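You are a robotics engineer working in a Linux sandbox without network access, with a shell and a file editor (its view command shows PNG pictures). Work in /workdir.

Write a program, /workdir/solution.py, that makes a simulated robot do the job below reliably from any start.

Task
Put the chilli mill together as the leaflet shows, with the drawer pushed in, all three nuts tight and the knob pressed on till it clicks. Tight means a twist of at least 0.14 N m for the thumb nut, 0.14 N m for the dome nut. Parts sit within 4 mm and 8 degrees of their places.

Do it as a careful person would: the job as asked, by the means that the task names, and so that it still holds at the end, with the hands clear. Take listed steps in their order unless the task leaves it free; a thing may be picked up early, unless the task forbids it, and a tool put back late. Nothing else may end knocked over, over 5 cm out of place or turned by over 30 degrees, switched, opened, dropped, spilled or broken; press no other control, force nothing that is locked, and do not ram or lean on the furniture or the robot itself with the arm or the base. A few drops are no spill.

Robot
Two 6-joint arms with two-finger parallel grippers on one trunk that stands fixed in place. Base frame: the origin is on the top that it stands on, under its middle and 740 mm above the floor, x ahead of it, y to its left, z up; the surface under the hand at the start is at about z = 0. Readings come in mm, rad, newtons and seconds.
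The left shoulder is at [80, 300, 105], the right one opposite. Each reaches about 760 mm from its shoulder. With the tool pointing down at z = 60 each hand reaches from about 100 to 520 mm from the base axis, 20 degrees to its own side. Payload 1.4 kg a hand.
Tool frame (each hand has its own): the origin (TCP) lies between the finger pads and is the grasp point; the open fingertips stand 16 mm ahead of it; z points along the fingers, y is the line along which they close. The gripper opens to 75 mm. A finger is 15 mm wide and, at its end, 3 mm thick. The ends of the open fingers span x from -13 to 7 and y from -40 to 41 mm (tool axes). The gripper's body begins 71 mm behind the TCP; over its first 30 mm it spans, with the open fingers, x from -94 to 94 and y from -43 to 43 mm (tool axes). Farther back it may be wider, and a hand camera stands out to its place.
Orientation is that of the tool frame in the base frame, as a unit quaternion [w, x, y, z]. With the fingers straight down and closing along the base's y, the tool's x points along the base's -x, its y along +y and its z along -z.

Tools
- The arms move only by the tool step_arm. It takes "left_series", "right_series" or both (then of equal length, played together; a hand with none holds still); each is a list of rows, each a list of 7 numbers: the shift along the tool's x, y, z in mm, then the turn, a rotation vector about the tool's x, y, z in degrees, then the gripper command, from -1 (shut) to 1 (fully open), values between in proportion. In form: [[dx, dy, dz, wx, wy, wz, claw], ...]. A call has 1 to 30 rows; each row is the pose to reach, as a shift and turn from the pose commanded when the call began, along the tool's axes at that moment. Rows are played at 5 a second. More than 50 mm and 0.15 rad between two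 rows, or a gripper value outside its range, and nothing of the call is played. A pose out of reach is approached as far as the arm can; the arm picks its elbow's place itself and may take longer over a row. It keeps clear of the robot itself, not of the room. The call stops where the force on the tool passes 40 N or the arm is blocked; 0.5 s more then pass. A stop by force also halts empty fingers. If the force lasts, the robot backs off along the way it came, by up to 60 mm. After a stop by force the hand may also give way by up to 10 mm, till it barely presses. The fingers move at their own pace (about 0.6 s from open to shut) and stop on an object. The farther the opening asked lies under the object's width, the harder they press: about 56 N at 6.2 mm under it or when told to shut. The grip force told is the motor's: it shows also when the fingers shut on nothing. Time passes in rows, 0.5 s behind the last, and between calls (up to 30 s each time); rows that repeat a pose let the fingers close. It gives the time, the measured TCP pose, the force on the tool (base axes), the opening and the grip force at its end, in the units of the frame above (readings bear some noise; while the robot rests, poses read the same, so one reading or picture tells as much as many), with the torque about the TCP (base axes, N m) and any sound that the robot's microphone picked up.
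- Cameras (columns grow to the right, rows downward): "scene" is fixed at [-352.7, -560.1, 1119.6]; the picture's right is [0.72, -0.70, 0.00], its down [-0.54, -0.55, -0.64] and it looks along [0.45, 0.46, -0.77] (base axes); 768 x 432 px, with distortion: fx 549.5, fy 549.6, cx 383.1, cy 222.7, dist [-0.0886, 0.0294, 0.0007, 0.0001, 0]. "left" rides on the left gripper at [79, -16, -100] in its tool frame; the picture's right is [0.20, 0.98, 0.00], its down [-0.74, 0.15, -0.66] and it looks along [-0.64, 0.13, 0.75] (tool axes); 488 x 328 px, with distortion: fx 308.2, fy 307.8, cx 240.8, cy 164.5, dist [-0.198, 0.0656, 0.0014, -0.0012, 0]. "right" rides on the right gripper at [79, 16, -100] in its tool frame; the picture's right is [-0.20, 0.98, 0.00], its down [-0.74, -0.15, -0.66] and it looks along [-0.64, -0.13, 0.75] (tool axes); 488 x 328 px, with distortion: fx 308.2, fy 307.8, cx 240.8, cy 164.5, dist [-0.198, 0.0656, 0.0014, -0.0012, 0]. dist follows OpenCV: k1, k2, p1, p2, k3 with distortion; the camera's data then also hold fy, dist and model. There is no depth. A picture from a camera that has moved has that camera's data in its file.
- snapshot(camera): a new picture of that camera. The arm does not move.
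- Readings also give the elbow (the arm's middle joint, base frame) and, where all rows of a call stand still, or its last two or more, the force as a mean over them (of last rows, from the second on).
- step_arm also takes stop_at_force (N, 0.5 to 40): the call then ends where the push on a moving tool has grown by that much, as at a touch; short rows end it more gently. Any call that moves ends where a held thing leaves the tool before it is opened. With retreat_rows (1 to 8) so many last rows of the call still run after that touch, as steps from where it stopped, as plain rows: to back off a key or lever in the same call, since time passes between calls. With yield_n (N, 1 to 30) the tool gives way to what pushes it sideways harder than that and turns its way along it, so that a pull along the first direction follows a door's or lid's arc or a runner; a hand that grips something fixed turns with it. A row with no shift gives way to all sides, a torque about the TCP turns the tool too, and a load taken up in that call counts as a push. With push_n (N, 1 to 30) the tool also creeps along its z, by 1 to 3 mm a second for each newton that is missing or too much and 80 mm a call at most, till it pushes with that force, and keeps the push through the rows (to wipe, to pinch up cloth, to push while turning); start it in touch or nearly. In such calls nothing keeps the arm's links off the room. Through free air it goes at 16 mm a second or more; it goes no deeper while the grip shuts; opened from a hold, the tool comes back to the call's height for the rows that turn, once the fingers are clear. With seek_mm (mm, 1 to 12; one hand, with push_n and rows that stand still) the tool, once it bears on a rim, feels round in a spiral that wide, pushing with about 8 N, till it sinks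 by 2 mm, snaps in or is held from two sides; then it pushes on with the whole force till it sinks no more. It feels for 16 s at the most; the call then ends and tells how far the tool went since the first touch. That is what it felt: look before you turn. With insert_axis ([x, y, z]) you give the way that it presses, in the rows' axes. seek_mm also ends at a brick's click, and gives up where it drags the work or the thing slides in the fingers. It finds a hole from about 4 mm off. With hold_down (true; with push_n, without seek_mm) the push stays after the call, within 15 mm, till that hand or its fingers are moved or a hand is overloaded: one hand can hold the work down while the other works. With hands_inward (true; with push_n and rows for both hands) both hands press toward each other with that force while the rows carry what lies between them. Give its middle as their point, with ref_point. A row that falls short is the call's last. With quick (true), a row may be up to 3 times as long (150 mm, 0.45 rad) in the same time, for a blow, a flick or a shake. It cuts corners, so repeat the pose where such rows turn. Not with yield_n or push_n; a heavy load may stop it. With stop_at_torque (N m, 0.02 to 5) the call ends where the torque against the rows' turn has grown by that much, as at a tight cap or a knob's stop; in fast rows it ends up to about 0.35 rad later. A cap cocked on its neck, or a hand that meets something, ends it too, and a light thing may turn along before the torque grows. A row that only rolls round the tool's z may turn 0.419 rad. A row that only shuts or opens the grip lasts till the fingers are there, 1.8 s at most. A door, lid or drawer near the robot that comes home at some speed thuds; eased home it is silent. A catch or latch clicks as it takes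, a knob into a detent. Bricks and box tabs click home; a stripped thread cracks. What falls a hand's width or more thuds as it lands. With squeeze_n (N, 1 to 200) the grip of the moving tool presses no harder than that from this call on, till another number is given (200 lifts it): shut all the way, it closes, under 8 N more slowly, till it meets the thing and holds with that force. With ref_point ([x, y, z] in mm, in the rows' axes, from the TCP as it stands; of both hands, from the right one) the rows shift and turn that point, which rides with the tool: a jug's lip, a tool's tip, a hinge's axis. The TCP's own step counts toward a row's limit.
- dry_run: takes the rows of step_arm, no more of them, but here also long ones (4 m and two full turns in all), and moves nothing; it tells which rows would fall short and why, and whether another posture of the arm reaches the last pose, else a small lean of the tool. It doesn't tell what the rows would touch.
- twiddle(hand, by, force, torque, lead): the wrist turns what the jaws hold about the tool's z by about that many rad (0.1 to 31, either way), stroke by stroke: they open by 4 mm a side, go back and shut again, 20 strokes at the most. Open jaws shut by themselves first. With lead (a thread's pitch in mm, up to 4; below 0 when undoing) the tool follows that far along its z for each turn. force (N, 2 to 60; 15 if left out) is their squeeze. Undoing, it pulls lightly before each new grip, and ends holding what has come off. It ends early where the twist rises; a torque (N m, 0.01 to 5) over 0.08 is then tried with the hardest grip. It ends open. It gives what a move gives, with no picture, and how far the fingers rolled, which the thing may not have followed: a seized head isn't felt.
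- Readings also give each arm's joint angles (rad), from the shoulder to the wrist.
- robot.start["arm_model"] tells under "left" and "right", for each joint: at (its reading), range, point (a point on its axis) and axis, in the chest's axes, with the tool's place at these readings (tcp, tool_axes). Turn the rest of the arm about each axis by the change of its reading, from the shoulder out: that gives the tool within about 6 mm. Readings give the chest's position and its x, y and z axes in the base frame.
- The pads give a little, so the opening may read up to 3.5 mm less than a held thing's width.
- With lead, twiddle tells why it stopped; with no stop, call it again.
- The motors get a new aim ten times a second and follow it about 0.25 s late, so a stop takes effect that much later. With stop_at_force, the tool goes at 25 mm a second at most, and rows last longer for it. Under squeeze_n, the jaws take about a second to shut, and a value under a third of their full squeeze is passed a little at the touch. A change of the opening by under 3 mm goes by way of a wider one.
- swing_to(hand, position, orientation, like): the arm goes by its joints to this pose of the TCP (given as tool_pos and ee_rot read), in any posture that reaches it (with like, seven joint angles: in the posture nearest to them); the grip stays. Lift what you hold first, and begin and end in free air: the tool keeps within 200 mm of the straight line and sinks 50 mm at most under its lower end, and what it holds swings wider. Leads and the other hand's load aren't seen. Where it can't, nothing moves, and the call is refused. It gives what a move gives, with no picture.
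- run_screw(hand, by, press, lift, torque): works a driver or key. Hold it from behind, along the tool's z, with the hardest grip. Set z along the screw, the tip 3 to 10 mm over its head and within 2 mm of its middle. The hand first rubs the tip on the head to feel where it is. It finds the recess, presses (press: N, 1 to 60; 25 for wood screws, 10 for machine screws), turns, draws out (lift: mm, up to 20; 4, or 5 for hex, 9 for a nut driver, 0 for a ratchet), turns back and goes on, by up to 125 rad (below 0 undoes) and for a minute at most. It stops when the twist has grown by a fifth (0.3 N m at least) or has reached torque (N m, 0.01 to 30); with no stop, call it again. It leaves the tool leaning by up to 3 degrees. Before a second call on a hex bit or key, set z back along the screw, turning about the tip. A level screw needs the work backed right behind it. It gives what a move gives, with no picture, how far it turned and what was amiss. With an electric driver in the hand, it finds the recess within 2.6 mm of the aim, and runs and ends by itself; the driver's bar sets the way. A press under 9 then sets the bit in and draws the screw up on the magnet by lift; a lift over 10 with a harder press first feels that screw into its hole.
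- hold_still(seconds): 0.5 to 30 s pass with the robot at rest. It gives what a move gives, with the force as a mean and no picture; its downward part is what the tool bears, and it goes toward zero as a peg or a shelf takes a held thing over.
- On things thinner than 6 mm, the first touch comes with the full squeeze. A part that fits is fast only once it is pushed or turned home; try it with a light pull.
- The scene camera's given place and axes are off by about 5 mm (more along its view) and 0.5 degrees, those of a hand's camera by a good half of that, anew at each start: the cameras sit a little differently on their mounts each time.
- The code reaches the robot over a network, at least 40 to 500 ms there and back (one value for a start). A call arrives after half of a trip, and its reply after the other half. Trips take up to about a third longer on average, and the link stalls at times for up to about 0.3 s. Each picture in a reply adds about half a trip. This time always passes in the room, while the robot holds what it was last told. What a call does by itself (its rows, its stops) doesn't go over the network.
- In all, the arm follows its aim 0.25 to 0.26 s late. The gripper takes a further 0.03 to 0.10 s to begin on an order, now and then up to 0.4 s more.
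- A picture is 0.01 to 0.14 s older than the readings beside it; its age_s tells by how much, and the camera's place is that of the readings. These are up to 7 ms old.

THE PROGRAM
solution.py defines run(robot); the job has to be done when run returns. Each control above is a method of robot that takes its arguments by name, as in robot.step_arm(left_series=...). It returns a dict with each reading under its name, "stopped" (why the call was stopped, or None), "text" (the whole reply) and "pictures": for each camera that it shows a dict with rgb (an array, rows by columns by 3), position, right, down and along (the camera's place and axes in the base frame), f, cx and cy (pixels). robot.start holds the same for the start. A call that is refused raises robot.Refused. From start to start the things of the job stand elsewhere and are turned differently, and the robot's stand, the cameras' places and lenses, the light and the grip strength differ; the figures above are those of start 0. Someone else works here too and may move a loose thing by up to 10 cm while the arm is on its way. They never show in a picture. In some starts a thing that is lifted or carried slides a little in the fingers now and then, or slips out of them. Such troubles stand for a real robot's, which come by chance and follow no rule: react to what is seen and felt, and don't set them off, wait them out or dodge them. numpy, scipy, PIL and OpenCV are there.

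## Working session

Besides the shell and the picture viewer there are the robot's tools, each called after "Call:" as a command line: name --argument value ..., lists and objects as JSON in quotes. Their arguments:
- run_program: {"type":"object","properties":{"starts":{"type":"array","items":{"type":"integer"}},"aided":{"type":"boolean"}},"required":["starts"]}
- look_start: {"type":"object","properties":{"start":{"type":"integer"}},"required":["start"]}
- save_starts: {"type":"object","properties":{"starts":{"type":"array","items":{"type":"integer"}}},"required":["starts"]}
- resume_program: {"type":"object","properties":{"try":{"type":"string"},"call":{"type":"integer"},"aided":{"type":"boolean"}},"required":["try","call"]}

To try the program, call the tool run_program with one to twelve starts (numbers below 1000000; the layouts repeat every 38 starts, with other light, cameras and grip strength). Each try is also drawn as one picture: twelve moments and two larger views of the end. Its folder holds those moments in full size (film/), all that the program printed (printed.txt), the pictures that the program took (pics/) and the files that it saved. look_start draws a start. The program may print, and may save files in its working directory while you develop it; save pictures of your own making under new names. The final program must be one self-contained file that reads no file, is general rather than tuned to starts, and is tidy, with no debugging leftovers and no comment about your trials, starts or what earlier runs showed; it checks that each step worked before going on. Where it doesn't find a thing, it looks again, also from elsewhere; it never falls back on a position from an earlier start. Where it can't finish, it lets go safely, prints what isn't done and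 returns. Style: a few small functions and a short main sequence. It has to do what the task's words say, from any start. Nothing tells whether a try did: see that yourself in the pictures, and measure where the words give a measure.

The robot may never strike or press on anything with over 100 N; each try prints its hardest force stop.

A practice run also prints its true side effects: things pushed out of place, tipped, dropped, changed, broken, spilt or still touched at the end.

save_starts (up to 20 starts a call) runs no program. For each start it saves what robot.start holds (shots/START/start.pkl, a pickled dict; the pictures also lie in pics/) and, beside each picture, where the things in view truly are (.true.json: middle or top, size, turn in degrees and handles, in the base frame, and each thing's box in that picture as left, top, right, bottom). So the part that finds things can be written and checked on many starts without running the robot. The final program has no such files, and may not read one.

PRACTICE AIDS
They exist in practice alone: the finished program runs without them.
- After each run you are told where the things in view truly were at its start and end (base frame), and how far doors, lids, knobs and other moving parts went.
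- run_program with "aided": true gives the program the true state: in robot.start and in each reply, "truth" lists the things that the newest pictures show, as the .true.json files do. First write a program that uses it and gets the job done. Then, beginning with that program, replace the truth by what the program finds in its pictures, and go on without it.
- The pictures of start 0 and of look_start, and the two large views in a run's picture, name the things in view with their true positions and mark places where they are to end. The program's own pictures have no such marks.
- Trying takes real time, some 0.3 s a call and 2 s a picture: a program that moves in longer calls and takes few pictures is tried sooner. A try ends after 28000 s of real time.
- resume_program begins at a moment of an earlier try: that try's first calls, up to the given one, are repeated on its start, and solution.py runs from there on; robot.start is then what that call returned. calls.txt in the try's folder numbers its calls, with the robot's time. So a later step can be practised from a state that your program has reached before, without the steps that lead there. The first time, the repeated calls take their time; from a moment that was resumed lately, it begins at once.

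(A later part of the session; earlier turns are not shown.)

Call:
run_program --starts '[0,1,2,3,4,5,6,7,8,9,10,11]' --aided true

```text
start 0: the program ran to its end; ended at 1626 s after 609 calls; force stops 0; side effects: none; picture: runs/023_start0/film.png
truly, at the start (base frame, mm): mill drawer middle [288.0, 407.0, 28.0], turned 72.0 degrees; burr spindle middle [395.0, 155.0, 71.0], turned -90.0 degrees; burr ring middle [433.0, 8.0, 19.0], turned -172.0 degrees; mill hopper middle [467.0, -236.0, 39.0], turned -85.0 degrees; hopper lid middle [252.0, 163.0, 21.0], turned -11.0 degrees; spacer ring middle [467.0, 199.0, 16.0], turned 64.0 degrees; mill crank middle [299.0, -344.0, 23.0], turned -109.0 degrees; thumb nut middle [162.0, -82.0, 12.0], turned 90.0 degrees; crank knob middle [157.0, -141.0, 18.0], turned -127.0 degrees; brown drumette middle [270.0, -438.0, 18.0], turned -176.0 degrees; yellow drumette middle [270.0, -499.0, 19.0], turned -2.0 degrees; oblong dish middle [270.0, -500.0, 6.0], turned 180.0 degrees; leaflet middle [610.0, 92.0, 133.0], turned -90.0 degrees; mill case middle [310.0, 10.0, 59.0], turned -90.0 degrees; white prep board middle [335.0, 10.0, 5.0], turned -90.0 degrees; red drumette middle [270.0, -562.0, 18.0], turned 176.0 degrees
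truly, at the end (base frame, mm): mill drawer middle [325.0, 269.0, 31.0], turned -31.0 degrees; burr spindle middle [395.0, 155.0, 71.0], turned -90.0 degrees; mill hopper middle [264.0, -228.0, 39.0], turned -31.0 degrees; hopper lid middle [252.0, 163.0, 21.0], turned -11.0 degrees; spacer ring middle [452.0, 276.0, 16.0], turned 61.0 degrees; mill crank middle [447.0, -90.0, 23.0], turned -59.0 degrees; thumb nut middle [162.0, -82.0, 12.0], turned 90.0 degrees; thumb nut middle [359.0, -187.0, 18.0], turned 174.0 degrees; dome nut middle [324.0, 153.0, 20.0], turned -142.0 degrees; crank knob middle [306.0, -152.0, 28.0], turned -46.0 degrees; mill case middle [310.0, 10.0, 59.0], turned -90.0 degrees; white prep board middle [335.0, 10.0, 5.0], turned -90.0 degrees; brown drumette middle [270.0, -438.0, 18.0], turned -176.0 degrees; yellow drumette middle [270.0, -499.0, 19.0], turned -2.0 degrees; oblong dish middle [270.0, -500.0, 6.0], turned 180.0 degrees; leaflet middle [610.0, 92.0, 133.0], turned -90.0 degrees
drop : the crank is not in the fingers
RESULT crank ok n3 70s
drop : the hopper is not in the fingers
RESULT hopper ok n3 78s
drop : the drawer is not in the fingers
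RESULT drawer ok n3 63s
drop : the dome nut is not in the fingers
RESULT dome nut ok n3 141s
drop : the knob is not in the fingers
again : the knob is not found
RESULT knob ok n3 648s
calls 609 sim 1625 real 2960 cpu 498

start 1: the program ran to its end; ended at 1380 s after 505 calls; force stops 0; side effects: none; picture: runs/023_start1/film.png
truly, at the start (base frame, mm): burr spindle middle [345.0, 155.0, 71.0], turned -90.0 degrees; burr ring middle [140.0, 146.0, 19.0], turned -64.0 degrees; mill hopper middle [101.0, -108.0, 35.0], turned -72.0 degrees; hopper lid middle [302.0, 239.0, 21.0], turned -77.0 degrees; spacer ring middle [69.0, 48.0, 6.0], turned -85.0 degrees; mill crank middle [364.0, -329.0, 23.0], turned -61.0 degrees; thumb nut middle [392.0, 59.0, 18.0], turned 173.0 degrees; thumb nut middle [302.0, -379.0, 11.0], turned 130.0 degrees; dome nut middle [415.0, -129.0, 20.0], turned 8.0 degrees; crank knob middle [398.0, -78.0, 28.0], turned -127.0 degrees; oblong dish middle [220.0, -500.0, 6.0], turned 180.0 degrees; yellow drumette middle [220.0, -499.0, 19.0], turned -2.0 degrees; mill case middle [260.0, 10.0, 59.0], turned -90.0 degrees; leaflet middle [564.0, 10.0, 133.0], turned -91.0 degrees; white prep board middle [285.0, 10.0, 5.0], turned -90.0 degrees; red drumette middle [220.0, -562.0, 18.0], turned 176.0 degrees
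truly, at the end (base frame, mm): mill drawer middle [216.0, 373.0, 31.0], turned -84.0 degrees; burr spindle middle [346.0, 156.0, 71.0], turned -90.0 degrees; burr ring middle [398.0, -33.0, 19.0], turned 150.0 degrees; mill hopper middle [102.0, -107.0, 35.0], turned -71.0 degrees; hopper lid middle [303.0, 240.0, 21.0], turned -76.0 degrees; spacer ring middle [69.0, 48.0, 6.0], turned -85.0 degrees; mill crank middle [367.0, -328.0, 23.0], turned -60.0 degrees; thumb nut middle [396.0, 70.0, 18.0], turned 111.0 degrees; thumb nut middle [303.0, -378.0, 11.0], turned 125.0 degrees; dome nut middle [418.0, -128.0, 20.0], turned 8.0 degrees; crank knob middle [256.0, -175.0, 28.0], turned 130.0 degrees; white prep board middle [287.0, 11.0, 5.0], turned -90.0 degrees; mill case middle [262.0, 11.0, 59.0], turned -90.0 degrees; leaflet middle [564.0, 10.0, 133.0], turned -91.0 degrees; brown drumette middle [220.0, -438.0, 18.0], turned -176.0 degrees; yellow drumette middle [220.0, -499.0, 19.0], turned -2.0 degrees
drop : the left arm does not get to its place
drop : the left arm does not get to its place
again : the spacer ring is not found
RESULT spacer ring FAIL n3 774s
drop : the knob is not in the fingers
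RESULT knob ok n3 202s
drop : the burr ring is not in the fingers
RESULT burr ring ok n3 174s
drop : the thumb nut is not in the fingers
RESULT thumb nut ok n3 55s
calls 505 sim 1379 real 2535 cpu 393

start 2: the program ran to its end; ended at 1349 s after 695 calls; force stops 0; side effects: ml hopper is still touched; picture: runs/023_start2/film.png
truly, at the start (base frame, mm): mill drawer middle [251.0, 361.0, 31.0], turned 146.0 degrees; burr spindle middle [395.0, 155.0, 71.0], turned -90.0 degrees; burr ring middle [476.0, -4.0, 19.0], turned -162.0 degrees; mill hopper middle [402.0, -289.0, 39.0], turned -103.0 degrees; hopper lid middle [433.0, 277.0, 21.0], turned -7.0 degrees; spacer ring middle [170.0, 251.0, 14.0], turned -100.0 degrees; mill crank middle [294.0, -123.0, 23.0], turned 18.0 degrees; thumb nut middle [203.0, 56.0, 18.0], turned -167.0 degrees; thumb nut middle [491.0, -154.0, 18.0], turned 8.0 degrees; dome nut middle [208.0, -303.0, 20.0], turned -158.0 degrees; crank knob middle [297.0, -207.0, 28.0], turned 51.0 degrees; brown drumette middle [270.0, -438.0, 18.0], turned -176.0 degrees; yellow drumette middle [270.0, -499.0, 19.0], turned -2.0 degrees; oblong dish middle [270.0, -500.0, 6.0], turned 180.0 degrees; mill case middle [310.0, 10.0, 59.0], turned -90.0 degrees; white prep board middle [335.0, 10.0, 5.0], turned -90.0 degrees
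truly, at the end (base frame, mm): mill drawer middle [251.0, 361.0, 31.0], turned 146.0 degrees; burr spindle middle [218.0, 150.0, 71.0], turned 59.0 degrees; burr ring middle [222.0, -151.0, 19.0], turned -150.0 degrees; mill hopper middle [286.0, 214.0, 39.0], turned -61.0 degrees; hopper lid middle [433.0, 277.0, 21.0], turned -7.0 degrees; spacer ring middle [170.0, 251.0, 13.0], turned -101.0 degrees; mill crank middle [447.0, 90.0, 23.0], turned -60.0 degrees; thumb nut middle [366.0, 202.0, 18.0], turned -68.0 degrees; thumb nut middle [491.0, -154.0, 18.0], turned 8.0 degrees; dome nut middle [410.0, -37.0, 20.0], turned 164.0 degrees; crank knob middle [297.0, -207.0, 28.0], turned 51.0 degrees; brown drumette middle [270.0, -438.0, 18.0], turned -176.0 degrees; yellow drumette middle [270.0, -499.0, 19.0], turned -2.0 degrees; oblong dish middle [270.0, -500.0, 6.0], turned 180.0 degrees; mill case middle [310.0, 10.0, 59.0], turned -90.0 degrees; red drumette middle [270.0, -562.0, 18.0], turned 176.0 degrees
drop : the hopper is not in the fingers
RESULT hopper ok n3 41s
drop : the thumb nut is not in the fingers
again : the thumb nut is not in the fingers
again : no grip on the thumb nut leads to its place
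again : no grip on the thumb nut leads to its place
again : no grip on the thumb nut leads to its place
RESULT thumb nut FAIL n3 382s
drop : the dome nut is not in the fingers
again : the right arm does not get to its place
RESULT dome nut ok n3 103s
drop : the spindle is not in the fingers
again : the right arm does not get to its place
again : a place is out of reach for the left arm
RESULT spindle ok n3 239s
drop : the crank is not in the fingers
RESULT crank ok n3 96s
drop : the burr ring is not in the fingers
RESULT burr ring ok n3 46s
drop : the right arm does not get to its place
drop : the left arm does not get to its place
RESULT spacer ring FAIL n3 1349s
calls 695 sim 1349 real 3001 cpu 493

start 3: the program ran to its end; ended at 1445 s after 758 calls; force stops 0; side effects: none; picture: runs/023_start3/film.png
truly, at the start (base frame, mm): mill drawer middle [356.0, 293.0, 31.0], turned -19.0 degrees; burr spindle middle [395.0, 155.0, 71.0], turned -90.0 degrees; burr ring middle [426.0, 21.0, 19.0], turned 124.0 degrees; mill hopper middle [413.0, -183.0, 39.0], turned -13.0 degrees; hopper lid middle [136.0, 112.0, 11.0], turned 91.0 degrees; spacer ring middle [445.0, 148.0, 16.0], turned 170.0 degrees; mill crank middle [240.0, -268.0, 23.0], turned -57.0 degrees; thumb nut middle [188.0, 11.0, 18.0], turned 27.0 degrees; thumb nut middle [438.0, -76.0, 18.0], turned 5.0 degrees; dome nut middle [142.0, -85.0, 10.0], turned 4.0 degrees; crank knob middle [402.0, -328.0, 28.0], turned -103.0 degrees; yellow drumette middle [270.0, -499.0, 19.0], turned -2.0 degrees; oblong dish middle [270.0, -500.0, 6.0], turned 180.0 degrees; mill case middle [310.0, 10.0, 59.0], turned -90.0 degrees; white prep board middle [335.0, 10.0, 5.0], turned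 -90.0 degrees; red drumette middle [270.0, -562.0, 18.0], turned 176.0 degrees
truly, at the end (base frame, mm): mill drawer middle [356.0, 293.0, 31.0], turned -19.0 degrees; burr spindle middle [425.0, 91.0, 71.0], turned -32.0 degrees; burr ring middle [366.0, 169.0, 19.0], turned -92.0 degrees; mill hopper middle [244.0, 311.0, 39.0], turned 59.0 degrees; hopper lid middle [262.0, 191.0, 21.0], turned -124.0 degrees; spacer ring middle [445.0, 170.0, 16.0], turned -112.0 degrees; mill crank middle [245.0, -171.0, 23.0], turned -121.0 degrees; thumb nut middle [226.0, 132.0, 18.0], turned -37.0 degrees; thumb nut middle [442.0, -76.0, 18.0], turned 3.0 degrees; dome nut middle [446.0, 12.0, 20.0], turned 5.0 degrees; crank knob middle [298.0, -131.0, 28.0], turned -102.0 degrees; yellow drumette middle [270.0, -499.0, 19.0], turned -2.0 degrees; brown drumette middle [270.0, -438.0, 18.0], turned -176.0 degrees; oblong dish middle [270.0, -500.0, 6.0], turned 180.0 degrees; red drumette middle [270.0, -562.0, 18.0], turned 176.0 degrees; mill case middle [310.0, 10.0, 59.0], turned -90.0 degrees
drop : the spindle is not in the fingers
RESULT spindle ok n3 83s
drop : the left arm does not get to its place
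drop : the burr ring is not in the fingers
RESULT burr ring WRONG ([309.0, 10.0, 230.0], 178) n3 53s
drop : the dome nut is not in the fingers
RESULT dome nut ok n3 101s
drop : the right arm does not get to its place
drop : the crank is not in the fingers
RESULT crank ok n3 60s
drop : the lid is not in the fingers
RESULT lid ok n3 136s
drop : the thumb nut is not in the fingers
RESULT thumb nut ok n3 68s
drop : the spacer ring is not in the fingers
again : the left arm was stopped on its way
RESULT spacer ring WRONG ([316.0, 7.0, 223.0], 179) n3 105s
drop : the knob is not in the fingers
RESULT knob ok n3 36s
drop : the hopper is not in the fingers
again : the right arm does not get to its place
RESULT hopper ok n3 241s
calls 758 sim 1445 real 2872 cpu 436

start 4: the program ran to its end; ended at 1365 s after 611 calls; force stops 0; side effects: none; picture: runs/023_start4/film.png
truly, at the start (base frame, mm): mill drawer middle [210.0, 434.0, 31.0], turned 62.0 degrees; burr spindle middle [395.0, 255.0, 71.0], turned -90.0 degrees; burr ring middle [125.0, 119.0, 9.0], turned 165.0 degrees; mill hopper middle [415.0, -95.0, 39.0], turned -56.0 degrees; hopper lid middle [450.0, 184.0, 21.0], turned -116.0 degrees; spacer ring middle [128.0, 227.0, 6.0], turned 56.0 degrees; mill crank middle [137.0, -180.0, 13.0], turned 114.0 degrees; thumb nut middle [269.0, -40.0, 18.0], turned 104.0 degrees; thumb nut middle [195.0, 94.0, 18.0], turned -23.0 degrees; dome nut middle [125.0, -10.0, 10.0], turned -137.0 degrees; crank knob middle [209.0, -214.0, 28.0], turned -61.0 degrees; brown drumette middle [270.0, -338.0, 18.0], turned -176.0 degrees; mill case middle [310.0, 110.0, 59.0], turned -90.0 degrees; oblong dish middle [270.0, -400.0, 6.0], turned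 180.0 degrees; white prep board middle [335.0, 110.0, 5.0], turned -90.0 degrees; red drumette middle [270.0, -462.0, 18.0], turned 176.0 degrees
truly, at the end (base frame, mm): burr spindle middle [490.0, 136.0, 38.0], turned -108.0 degrees; burr ring middle [125.0, 119.0, 9.0], turned 165.0 degrees; mill hopper middle [415.0, -95.0, 39.0], turned -56.0 degrees; hopper lid middle [450.0, 184.0, 21.0], turned -116.0 degrees; spacer ring middle [324.0, -35.0, 16.0], turned 105.0 degrees; mill crank middle [307.0, -132.0, 23.0], turned -91.0 degrees; thumb nut middle [269.0, -40.0, 18.0], turned 104.0 degrees; thumb nut middle [305.0, 292.0, 18.0], turned -22.0 degrees; dome nut middle [125.0, -10.0, 10.0], turned -137.0 degrees; crank knob middle [441.0, 87.0, 28.0], turned -128.0 degrees; mill case middle [311.0, 109.0, 59.0], turned -90.0 degrees; white prep board middle [335.0, 110.0, 5.0], turned -90.0 degrees; yellow drumette middle [270.0, -399.0, 19.0], turned -2.0 degrees; red drumette middle [270.0, -462.0, 18.0], turned 176.0 degrees; oblong dish middle [270.0, -400.0, 6.0], turned 180.0 degrees; brown drumette middle [270.0, -338.0, 18.0], turned -176.0 degrees
drop : the knob is not in the fingers
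RESULT knob ok n3 53s
drop : the left arm does not get to its place
drop : the spacer ring is not in the fingers
RESULT spacer ring ok n3 59s
drop : the spindle is not in the fingers
again : the spindle is not found
again : the spindle is not found
RESULT spindle FAIL n3 597s
drop : the crank is not in the fingers
RESULT crank ok n3 93s
drop : the thumb nut is not in the fingers
RESULT thumb nut ok n3 40s
calls 611 sim 1365 real 2813 cpu 451

start 5: the program ran to its end; ended at 1359 s after 643 calls; force stops 0; side effects: none; picture: runs/023_start5/film.png
truly, at the start (base frame, mm): mill drawer middle [420.0, 200.0, 31.0], turned 0.0 degrees; burr spindle middle [395.0, 105.0, 71.0], turned -90.0 degrees; burr ring middle [149.0, -70.0, 9.0], turned 70.0 degrees; mill hopper middle [424.0, -325.0, 39.0], turned 36.0 degrees; hopper lid middle [434.0, -98.0, 21.0], turned 69.0 degrees; spacer ring middle [169.0, 152.0, 13.0], turned -47.0 degrees; mill crank middle [130.0, 11.0, 13.0], turned -143.0 degrees; thumb nut middle [260.0, -282.0, 18.0], turned -60.0 degrees; dome nut middle [150.0, -222.0, 10.0], turned -125.0 degrees; crank knob middle [163.0, -147.0, 18.0], turned 65.0 degrees; brown drumette middle [270.0, -488.0, 18.0], turned -176.0 degrees; mill case middle [310.0, -40.0, 59.0], turned -90.0 degrees; white prep board middle [335.0, -40.0, 5.0], turned -90.0 degrees; yellow drumette middle [270.0, -549.0, 19.0], turned -2.0 degrees; oblong dish middle [270.0, -550.0, 6.0], turned 180.0 degrees; leaflet middle [615.0, -40.0, 133.0], turned -90.0 degrees
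truly, at the end (base frame, mm): mill drawer middle [420.0, 200.0, 31.0], turned 0.0 degrees; burr spindle middle [302.0, 123.0, 71.0], turned -150.0 degrees; burr ring middle [149.0, -70.0, 9.0], turned 70.0 degrees; mill hopper middle [366.0, -242.0, 39.0], turned 179.0 degrees; hopper lid middle [470.0, -68.0, 21.0], turned 106.0 degrees; spacer ring middle [446.0, -4.0, 16.0], turned 66.0 degrees; mill crank middle [130.0, 11.0, 13.0], turned -143.0 degrees; thumb nut middle [219.0, 102.0, 18.0], turned -160.0 degrees; thumb nut middle [299.0, -430.0, 10.0], turned 29.0 degrees; dome nut middle [240.0, -194.0, 20.0], turned -83.0 degrees; crank knob middle [163.0, -147.0, 18.0], turned 65.0 degrees; mill case middle [310.0, -40.0, 59.0], turned -90.0 degrees; white prep board middle [335.0, -40.0, 5.0], turned -90.0 degrees; leaflet middle [615.0, -40.0, 133.0], turned -90.0 degrees
drop : the left arm does not get to its place
drop : the dome nut is not in the fingers
again : no grip on the dome nut leads to its place
again : the right arm does not get to its place
RESULT dome nut ok n3 293s
drop : the spacer ring is not in the fingers
again : the right arm does not get to its place
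RESULT spacer ring WRONG ([316.0, -43.0, 227.0], 179) n3 84s
drop : the hopper is not in the fingers
again : the right arm does not get to its place
RESULT hopper ok n3 218s
drop : the spindle is not in the fingers
RESULT spindle ok n3 65s
drop : the thumb nut is not in the fingers
RESULT thumb nut ok n3 121s
calls 643 sim 1359 real 2828 cpu 443

start 6: the program ran to its end; ended at 1325 s after 663 calls; force stops 1, the hardest at 40 N; side effects: none; picture: runs/023_start6/film.png
truly, at the start (base frame, mm): mill drawer middle [224.0, 374.0, 31.0], turned -101.0 degrees; burr spindle middle [395.0, 205.0, 71.0], turned -90.0 degrees; burr ring middle [211.0, -72.0, 19.0], turned -168.0 degrees; mill hopper middle [342.0, -140.0, 39.0], turned 178.0 degrees; hopper lid middle [458.0, 162.0, 21.0], turned -96.0 degrees; spacer ring middle [302.0, 274.0, 16.0], turned 115.0 degrees; mill crank middle [246.0, -301.0, 23.0], turned 45.0 degrees; thumb nut middle [146.0, 47.0, 8.0], turned 13.0 degrees; thumb nut middle [480.0, -130.0, 18.0], turned 100.0 degrees; dome nut middle [268.0, -214.0, 20.0], turned -111.0 degrees; crank knob middle [152.0, -82.0, 18.0], turned -84.0 degrees; yellow drumette middle [270.0, -449.0, 19.0], turned -2.0 degrees; oblong dish middle [270.0, -450.0, 6.0], turned 180.0 degrees; mill case middle [310.0, 60.0, 59.0], turned -90.0 degrees; white prep board middle [335.0, 60.0, 5.0], turned -90.0 degrees; red drumette middle [270.0, -512.0, 18.0], turned 176.0 degrees
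truly, at the end (base frame, mm): mill drawer middle [267.0, 320.0, 31.0], turned -30.0 degrees; burr spindle middle [309.0, 224.0, 71.0], turned 150.0 degrees; burr ring middle [211.0, -75.0, 19.0], turned -165.0 degrees; mill hopper middle [342.0, -140.0, 39.0], turned 178.0 degrees; hopper lid middle [227.0, 199.0, 21.0], turned 20.0 degrees; spacer ring middle [445.0, 61.0, 16.0], turned 54.0 degrees; mill crank middle [446.0, -19.0, 23.0], turned -120.0 degrees; thumb nut middle [383.0, -242.0, 18.0], turned -158.0 degrees; thumb nut middle [480.0, -130.0, 18.0], turned 100.0 degrees; dome nut middle [238.0, -215.0, 20.0], turned -38.0 degrees; crank knob middle [314.0, -72.0, 24.0], turned -44.0 degrees; mill case middle [310.0, 60.0, 59.0], turned -90.0 degrees; white prep board middle [335.0, 60.0, 5.0], turned -90.0 degrees; yellow drumette middle [270.0, -449.0, 19.0], turned -2.0 degrees; brown drumette middle [270.0, -388.0, 18.0], turned -176.0 degrees; oblong dish middle [270.0, -450.0, 6.0], turned 180.0 degrees
drop : the spacer ring is not in the fingers
RESULT spacer ring ok n3 53s
drop : the left arm does not get to its place
drop : the thumb nut is not in the fingers
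RESULT thumb nut ok n3 297s
drop : the knob is not in the fingers
again : the knob has slid in the fingers
RESULT knob ok n3 216s
drop : the crank is not in the fingers
RESULT crank ok n3 76s
drop : the spindle is not in the fingers
again : the left arm does not get to its place
RESULT spindle ok n3 148s
drop : the drawer is not in the fingers
RESULT drawer ok n3 53s
drop : the dome nut is not in the fingers
RESULT dome nut ok n3 152s
drop : the lid is not in the fingers
RESULT lid ok n3 43s
calls 663 sim 1324 real 2682 cpu 365

start 7: the program ran to its end; ended at 1531 s after 716 calls; force stops 0; side effects: none; picture: runs/023_start7/film.png
truly, at the start (base frame, mm): mill drawer middle [188.0, 354.0, 31.0], turned -141.0 degrees; burr spindle middle [395.0, 155.0, 71.0], turned -90.0 degrees; burr ring middle [164.0, -52.0, 16.0], turned -122.0 degrees; mill hopper middle [400.0, -282.0, 39.0], turned 30.0 degrees; hopper lid middle [182.0, 161.0, 21.0], turned 162.0 degrees; spacer ring middle [144.0, 22.0, 6.0], turned -82.0 degrees; mill crank middle [144.0, -168.0, 19.0], turned 165.0 degrees; thumb nut middle [214.0, -304.0, 18.0], turned 11.0 degrees; thumb nut middle [124.0, -242.0, 8.0], turned -88.0 degrees; dome nut middle [422.0, -178.0, 20.0], turned 5.0 degrees; crank knob middle [482.0, -131.0, 28.0], turned -141.0 degrees; brown drumette middle [270.0, -438.0, 18.0], turned -176.0 degrees; yellow drumette middle [270.0, -499.0, 19.0], turned -2.0 degrees; oblong dish middle [270.0, -500.0, 6.0], turned 180.0 degrees; mill case middle [310.0, 10.0, 59.0], turned -90.0 degrees; white prep board middle [335.0, 10.0, 5.0], turned -90.0 degrees
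truly, at the end (base frame, mm): mill drawer middle [306.0, 309.0, 31.0], turned -31.0 degrees; burr spindle middle [395.0, 155.0, 71.0], turned -90.0 degrees; burr ring middle [306.0, 190.0, 19.0], turned -90.0 degrees; mill hopper middle [400.0, -282.0, 39.0], turned 30.0 degrees; hopper lid middle [218.0, 77.0, 31.0], turned 127.0 degrees; spacer ring middle [144.0, 22.0, 6.0], turned -82.0 degrees; mill crank middle [446.0, -10.0, 23.0], turned -60.0 degrees; thumb nut middle [226.0, 235.0, 18.0], turned 14.0 degrees; thumb nut middle [124.0, -242.0, 8.0], turned -88.0 degrees; dome nut middle [224.0, -149.0, 20.0], turned -2.0 degrees; crank knob middle [303.0, -169.0, 28.0], turned -131.0 degrees; brown drumette middle [270.0, -438.0, 18.0], turned -176.0 degrees; yellow drumette middle [270.0, -499.0, 19.0], turned -2.0 degrees; oblong dish middle [270.0, -500.0, 6.0], turned 180.0 degrees; red drumette middle [270.0, -562.0, 18.0], turned 176.0 degrees; dip tub middle [310.0, -700.0, 17.0], turned -90.0 degrees
drop : the crank is not in the fingers
again : the crank has slid in the fingers
RESULT crank ok n3 145s
drop : the knob is not in the fingers
RESULT knob ok n3 51s
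drop : the dome nut is not in the fingers
again : the right arm was stopped on its way
RESULT dome nut ok n3 90s
drop : the burr ring is not in the fingers
RESULT burr ring ok n3 30s
drop : the thumb nut is not in the fingers
RESULT thumb nut ok n3 52s
drop : the drawer is not in the fingers
RESULT drawer ok n3 62s
drop : the lid is not in the fingers
again : the lid is not found
again : the lid is not found
RESULT lid FAIL n3 705s
calls 716 sim 1530 real 2874 cpu 462

start 8: the program ran to its end; ended at 1305 s after 642 calls; force stops 0; side effects: none; picture: runs/023_start8/film.png
truly, at the start (base frame, mm): mill drawer middle [277.0, 405.0, 29.0], turned -69.0 degrees; burr spindle middle [395.0, 155.0, 71.0], turned -90.0 degrees; burr ring middle [290.0, -151.0, 19.0], turned 107.0 degrees; mill hopper middle [357.0, -278.0, 39.0], turned 171.0 degrees; hopper lid middle [462.0, 181.0, 21.0], turned -112.0 degrees; spacer ring middle [430.0, 66.0, 16.0], turned 12.0 degrees; mill crank middle [137.0, 127.0, 19.0], turned 163.0 degrees; thumb nut middle [181.0, 7.0, 18.0], turned 87.0 degrees; thumb nut middle [145.0, -119.0, 8.0], turned -154.0 degrees; dome nut middle [177.0, -286.0, 20.0], turned 175.0 degrees; crank knob middle [236.0, -367.0, 28.0], turned 46.0 degrees; brown drumette middle [270.0, -438.0, 18.0], turned -176.0 degrees; oblong dish middle [270.0, -500.0, 6.0], turned 180.0 degrees; mill case middle [310.0, 10.0, 59.0], turned -90.0 degrees; white prep board middle [335.0, 10.0, 5.0], turned -90.0 degrees; leaflet middle [615.0, 10.0, 133.0], turned -90.0 degrees
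truly, at the end (base frame, mm): mill drawer middle [277.0, 405.0, 29.0], turned -69.0 degrees; burr spindle middle [422.0, 11.0, 71.0], turned -61.0 degrees; burr ring middle [427.0, -92.0, 19.0], turned 179.0 degrees; mill hopper middle [357.0, -278.0, 39.0], turned 171.0 degrees; hopper lid middle [226.0, 171.0, 21.0], turned -22.0 degrees; spacer ring middle [430.0, 66.0, 16.0], turned 12.0 degrees; mill crank middle [305.0, -176.0, 23.0], turned -41.0 degrees; thumb nut middle [304.0, 192.0, 18.0], turned 88.0 degrees; thumb nut middle [145.0, -119.0, 8.0], turned -154.0 degrees; dome nut middle [439.0, -39.0, 20.0], turned 79.0 degrees; crank knob middle [426.0, -150.0, 28.0], turned 47.0 degrees; mill case middle [310.0, 10.0, 59.0], turned -90.0 degrees; white prep board middle [335.0, 10.0, 5.0], turned -90.0 degrees; yellow drumette middle [270.0, -499.0, 19.0], turned -2.0 degrees; brown drumette middle [270.0, -438.0, 18.0], turned -176.0 degrees; oblong dish middle [270.0, -500.0, 6.0], turned 180.0 degrees
drop : the thumb nut is not in the fingers
RESULT thumb nut ok n3 51s
drop : the knob is not in the fingers
RESULT knob ok n3 63s
drop : the dome nut is not in the fingers
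again : the dome nut has slid in the fingers
again : the dome nut is not in the fingers
RESULT dome nut ok n3 367s
drop : the lid is not in the fingers
RESULT lid ok n3 52s
drop : the spindle is not in the fingers
RESULT spindle ok n3 65s
drop : the burr ring is not in the fingers
RESULT burr ring ok n3 92s
drop : the right arm was stopped on its way
drop : the crank is not in the fingers
RESULT crank ok n3 72s
calls 642 sim 1304 real 2766 cpu 454

start 9: the program ran to its end; ended at 1594 s after 824 calls; force stops 0; side effects: none; picture: runs/023_start9/film.png
truly, at the start (base frame, mm): mill drawer middle [396.0, 268.0, 31.0], turned 5.0 degrees; burr spindle middle [395.0, 155.0, 71.0], turned -90.0 degrees; burr ring middle [159.0, 241.0, 15.0], turned 129.0 degrees; mill hopper middle [433.0, -300.0, 39.0], turned -2.0 degrees; hopper lid middle [454.0, -19.0, 21.0], turned -153.0 degrees; spacer ring middle [323.0, 246.0, 16.0], turned -171.0 degrees; mill crank middle [331.0, -171.0, 23.0], turned -101.0 degrees; thumb nut middle [159.0, -194.0, 8.0], turned -110.0 degrees; thumb nut middle [217.0, -313.0, 18.0], turned 108.0 degrees; dome nut middle [130.0, -45.0, 10.0], turned 29.0 degrees; crank knob middle [430.0, -149.0, 28.0], turned -64.0 degrees; oblong dish middle [270.0, -500.0, 6.0], turned 180.0 degrees; mill case middle [310.0, 10.0, 59.0], turned -90.0 degrees; white prep board middle [335.0, 10.0, 5.0], turned -90.0 degrees; red drumette middle [270.0, -562.0, 18.0], turned 176.0 degrees; leaflet middle [611.0, -4.0, 133.0], turned -90.0 degrees
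truly, at the end (base frame, mm): mill drawer middle [446.0, 91.0, 31.0], turned 180.0 degrees; burr spindle middle [395.0, 155.0, 71.0], turned -90.0 degrees; burr ring middle [159.0, 241.0, 15.0], turned 129.0 degrees; mill hopper middle [244.0, 190.0, 39.0], turned 120.0 degrees; hopper lid middle [445.0, -51.0, 21.0], turned -154.0 degrees; spacer ring middle [323.0, 246.0, 16.0], turned -171.0 degrees; mill crank middle [348.0, -176.0, 23.0], turned -90.0 degrees; thumb nut middle [159.0, -194.0, 8.0], turned -110.0 degrees; thumb nut middle [433.0, -159.0, 18.0], turned -66.0 degrees; dome nut middle [430.0, -262.0, 20.0], turned 27.0 degrees; crank knob middle [242.0, -168.0, 28.0], turned 168.0 degrees; white prep board middle [335.0, 10.0, 5.0], turned -90.0 degrees; mill case middle [310.0, 10.0, 59.0], turned -90.0 degrees; leaflet middle [611.0, -4.0, 133.0], turned -90.0 degrees; brown drumette middle [270.0, -438.0, 18.0], turned -176.0 degrees; oblong dish middle [270.0, -500.0, 6.0], turned 180.0 degrees
drop : the knob is not in the fingers
RESULT knob ok n3 140s
drop : the hopper is not in the fingers
RESULT hopper ok n3 42s
drop : the crank is not in the fingers
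RESULT crank ok n3 217s
drop : the dome nut is not in the fingers
again : the dome nut has slid in the fingers
again : the right arm does not get to its place
again : the right arm does not get to its place
again : the right arm does not get to its place
RESULT dome nut FAIL n3 233s
drop : the drawer is not in the fingers
RESULT drawer ok n3 147s
drop : the lid is not in the fingers
RESULT lid ok n3 46s
drop : the thumb nut is not in the fingers
again : no grip on the thumb nut leads to its place
again : the right arm does not get to its place
again : no grip on the thumb nut leads to its place
again : no grip on the thumb nut leads to its place
RESULT thumb nut FAIL n3 354s
calls 824 sim 1594 real 3387 cpu 614

start 10: the program ran to its end; ended at 1430 s after 615 calls; force stops 0; side effects: none; picture: runs/023_start10/film.png
truly, at the start (base frame, mm): mill drawer middle [243.0, 469.0, 31.0], turned 123.0 degrees; burr spindle middle [395.0, 255.0, 71.0], turned -90.0 degrees; burr ring middle [177.0, 215.0, 19.0], turned 143.0 degrees; mill hopper middle [185.0, -144.0, 39.0], turned -142.0 degrees; hopper lid middle [403.0, 367.0, 21.0], turned 37.0 degrees; spacer ring middle [344.0, 283.0, 16.0], turned 29.0 degrees; mill crank middle [441.0, 101.0, 23.0], turned -55.0 degrees; thumb nut middle [476.0, -141.0, 18.0], turned 143.0 degrees; thumb nut middle [469.0, -28.0, 18.0], turned -2.0 degrees; dome nut middle [126.0, 117.0, 10.0], turned -47.0 degrees; crank knob middle [284.0, -269.0, 28.0], turned 143.0 degrees; mill case middle [310.0, 110.0, 59.0], turned -90.0 degrees; oblong dish middle [270.0, -400.0, 6.0], turned 180.0 degrees; white prep board middle [335.0, 110.0, 5.0], turned -90.0 degrees; red drumette middle [270.0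, -462.0, 18.0], turned 176.0 degrees; leaflet middle [617.0, 126.0, 133.0], turned -89.0 degrees
truly, at the end (base frame, mm): mill drawer middle [243.0, 469.0, 31.0], turned 123.0 degrees; burr spindle middle [395.0, 255.0, 71.0], turned -90.0 degrees; burr ring middle [269.0, -32.0, 19.0], turned 90.0 degrees; mill hopper middle [185.0, -144.0, 39.0], turned -142.0 degrees; hopper lid middle [395.0, 255.0, 42.0], turned 24.0 degrees; spacer ring middle [426.0, 30.0, 16.0], turned 60.0 degrees; mill crank middle [441.0, 101.0, 23.0], turned -55.0 degrees; thumb nut middle [476.0, -141.0, 18.0], turned 143.0 degrees; thumb nut middle [469.0, -28.0, 18.0], turned -2.0 degrees; dome nut middle [443.0, 210.0, 20.0], turned -176.0 degrees; crank knob middle [327.0, -69.0, 28.0], turned -87.0 degrees; leaflet middle [617.0, 126.0, 133.0], turned -89.0 degrees; yellow drumette middle [270.0, -399.0, 19.0], turned -2.0 degrees; red drumette middle [270.0, -462.0, 18.0], turned 176.0 degrees; white prep board middle [335.0, 110.0, 5.0], turned -90.0 degrees; oblong dish middle [270.0, -400.0, 6.0], turned 180.0 degrees
drop : the knob is not in the fingers
RESULT knob ok n3 141s
drop : the burr ring is not in the fingers
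RESULT burr ring ok n3 203s
drop : the dome nut is not in the fingers
RESULT dome nut ok n3 61s
drop : the spacer ring is not in the fingers
RESULT spacer ring ok n3 48s
drop : the lid is not in the fingers
again : the lid is not found
again : the lid is not found
RESULT lid FAIL n3 643s
calls 615 sim 1429 real 2575 cpu 331

start 11: the program ran to its end; ended at 1365 s after 556 calls; force stops 0; side effects: none; picture: runs/023_start11/film.png
truly, at the start (base frame, mm): mill drawer middle [290.0, 188.0, 31.0], turned 162.0 degrees; burr spindle middle [395.0, 155.0, 71.0], turned -90.0 degrees; burr ring middle [149.0, 147.0, 9.0], turned -19.0 degrees; mill hopper middle [431.0, -209.0, 39.0], turned -102.0 degrees; hopper lid middle [421.0, 250.0, 21.0], turned 50.0 degrees; spacer ring middle [109.0, 65.0, 6.0], turned 60.0 degrees; mill crank middle [218.0, -193.0, 23.0], turned -145.0 degrees; thumb nut middle [165.0, -297.0, 11.0], turned -176.0 degrees; thumb nut middle [205.0, -81.0, 18.0], turned 89.0 degrees; dome nut middle [490.0, -43.0, 20.0], turned 109.0 degrees; crank knob middle [123.0, -219.0, 18.0], turned -76.0 degrees; brown drumette middle [270.0, -438.0, 18.0], turned -176.0 degrees; oblong dish middle [270.0, -500.0, 6.0], turned 180.0 degrees; mill case middle [310.0, 10.0, 59.0], turned -90.0 degrees; white prep board middle [335.0, 10.0, 5.0], turned -90.0 degrees; leaflet middle [618.0, -7.0, 133.0], turned -90.0 degrees
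truly, at the end (base frame, mm): mill drawer middle [265.0, 210.0, 31.0], turned -31.0 degrees; burr spindle middle [445.0, 28.0, 71.0], turned -61.0 degrees; burr ring middle [446.0, 90.0, 19.0], turned -59.0 degrees; mill hopper middle [431.0, -209.0, 39.0], turned -102.0 degrees; hopper lid middle [345.0, -151.0, 21.0], turned 53.0 degrees; spacer ring middle [109.0, 65.0, 6.0], turned 60.0 degrees; mill crank middle [242.0, -205.0, 23.0], turned -58.0 degrees; thumb nut middle [165.0, -298.0, 11.0], turned 177.0 degrees; thumb nut middle [384.0, 191.0, 18.0], turned 118.0 degrees; dome nut middle [490.0, -43.0, 20.0], turned 109.0 degrees; crank knob middle [259.0, -131.0, 28.0], turned 43.0 degrees; mill case middle [310.0, 10.0, 59.0], turned -90.0 degrees; white prep board middle [335.0, 10.0, 5.0], turned -90.0 degrees; yellow drumette middle [270.0, -499.0, 19.0], turned -2.0 degrees; brown drumette middle [270.0, -438.0, 18.0], turned -176.0 degrees; oblong dish middle [270.0, -500.0, 6.0], turned 180.0 degrees
drop : the spindle is not in the fingers
RESULT spindle ok n3 39s
drop : the lid is not in the fingers
RESULT lid ok n3 40s
drop : the right arm does not get to its place
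drop : the right arm does not get to its place
again : no grip on the crank leads to its place
RESULT crank FAIL n3 643s
drop : the drawer is not in the fingers
RESULT drawer ok n3 83s
drop : the burr ring is not in the fingers
RESULT burr ring WRONG ([313.0, 9.0, 231.0], 179) n3 106s
drop : the knob is not in the fingers
RESULT knob ok n3 166s
drop : the thumb nut is not in the fingers
RESULT thumb nut ok n3 70s
calls 556 sim 1364 real 3032 cpu 543
```

```bash
cd /workdir; ls; ls dev; wc -l dev/src/*; cat solution.py; ls runs | tail -30
```

```text
dev
pics
runs
shots
solution.py
start0
__pycache__
build.py
bundle.py
cal.py
cal0.py
cams.pkl
case.py
cases.py
cl.py
crop.py
dm.py
e1.py
e2.py
e3.py
ed.py
eng.py
exp.py
fk.py
free.txt
g.sh
gfit.py
gfit2.py
gfit3.py
guardmap.py
harness.py
kin.py
lint.py
mill.py
mont.py
o.sh
o1.py
o1s.py
ov.py
p.py
parts.py
r1.py
r2.py
r3.py
r4.py
rec.py
replay.py
sl.py
src
src_015
src_019
src_020
src_021
src_022
src_023
sv.py
sweeps.py
t1.py
t2.py
t3.py
tab.py
truth.py
ts.py
why.py
z.py
zc.py
zz.py
    71 dev/src/10_geometry.py
   200 dev/src/20_shapes.py
   183 dev/src/30_vision.py
   384 dev/src/40_arm.py
   245 dev/src/50_plan.py
    92 dev/src/60_find.py
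   284 dev/src/65_search.py
   194 dev/src/70_handle.py
   360 dev/src/80_fit.py
    58 dev/src/90_main.py
  2071 total
import sys; sys.path.insert(0,'/workdir/dev')
from exp import *
def run(robot): chaos(robot,limit=1300)
021_start0
021_start1
021_start2
021_start3
021_start4
021_start5
022_start103
022_start107
022_start113
022_start42
022_start47
022_start48
022_start50
022_start62
022_start66
022_start71
022_start77
022_start89
023_start0
023_start1
023_start10
023_start11
023_start2
023_start3
023_start4
023_start5
023_start6
023_start7
023_start8
023_start9
```

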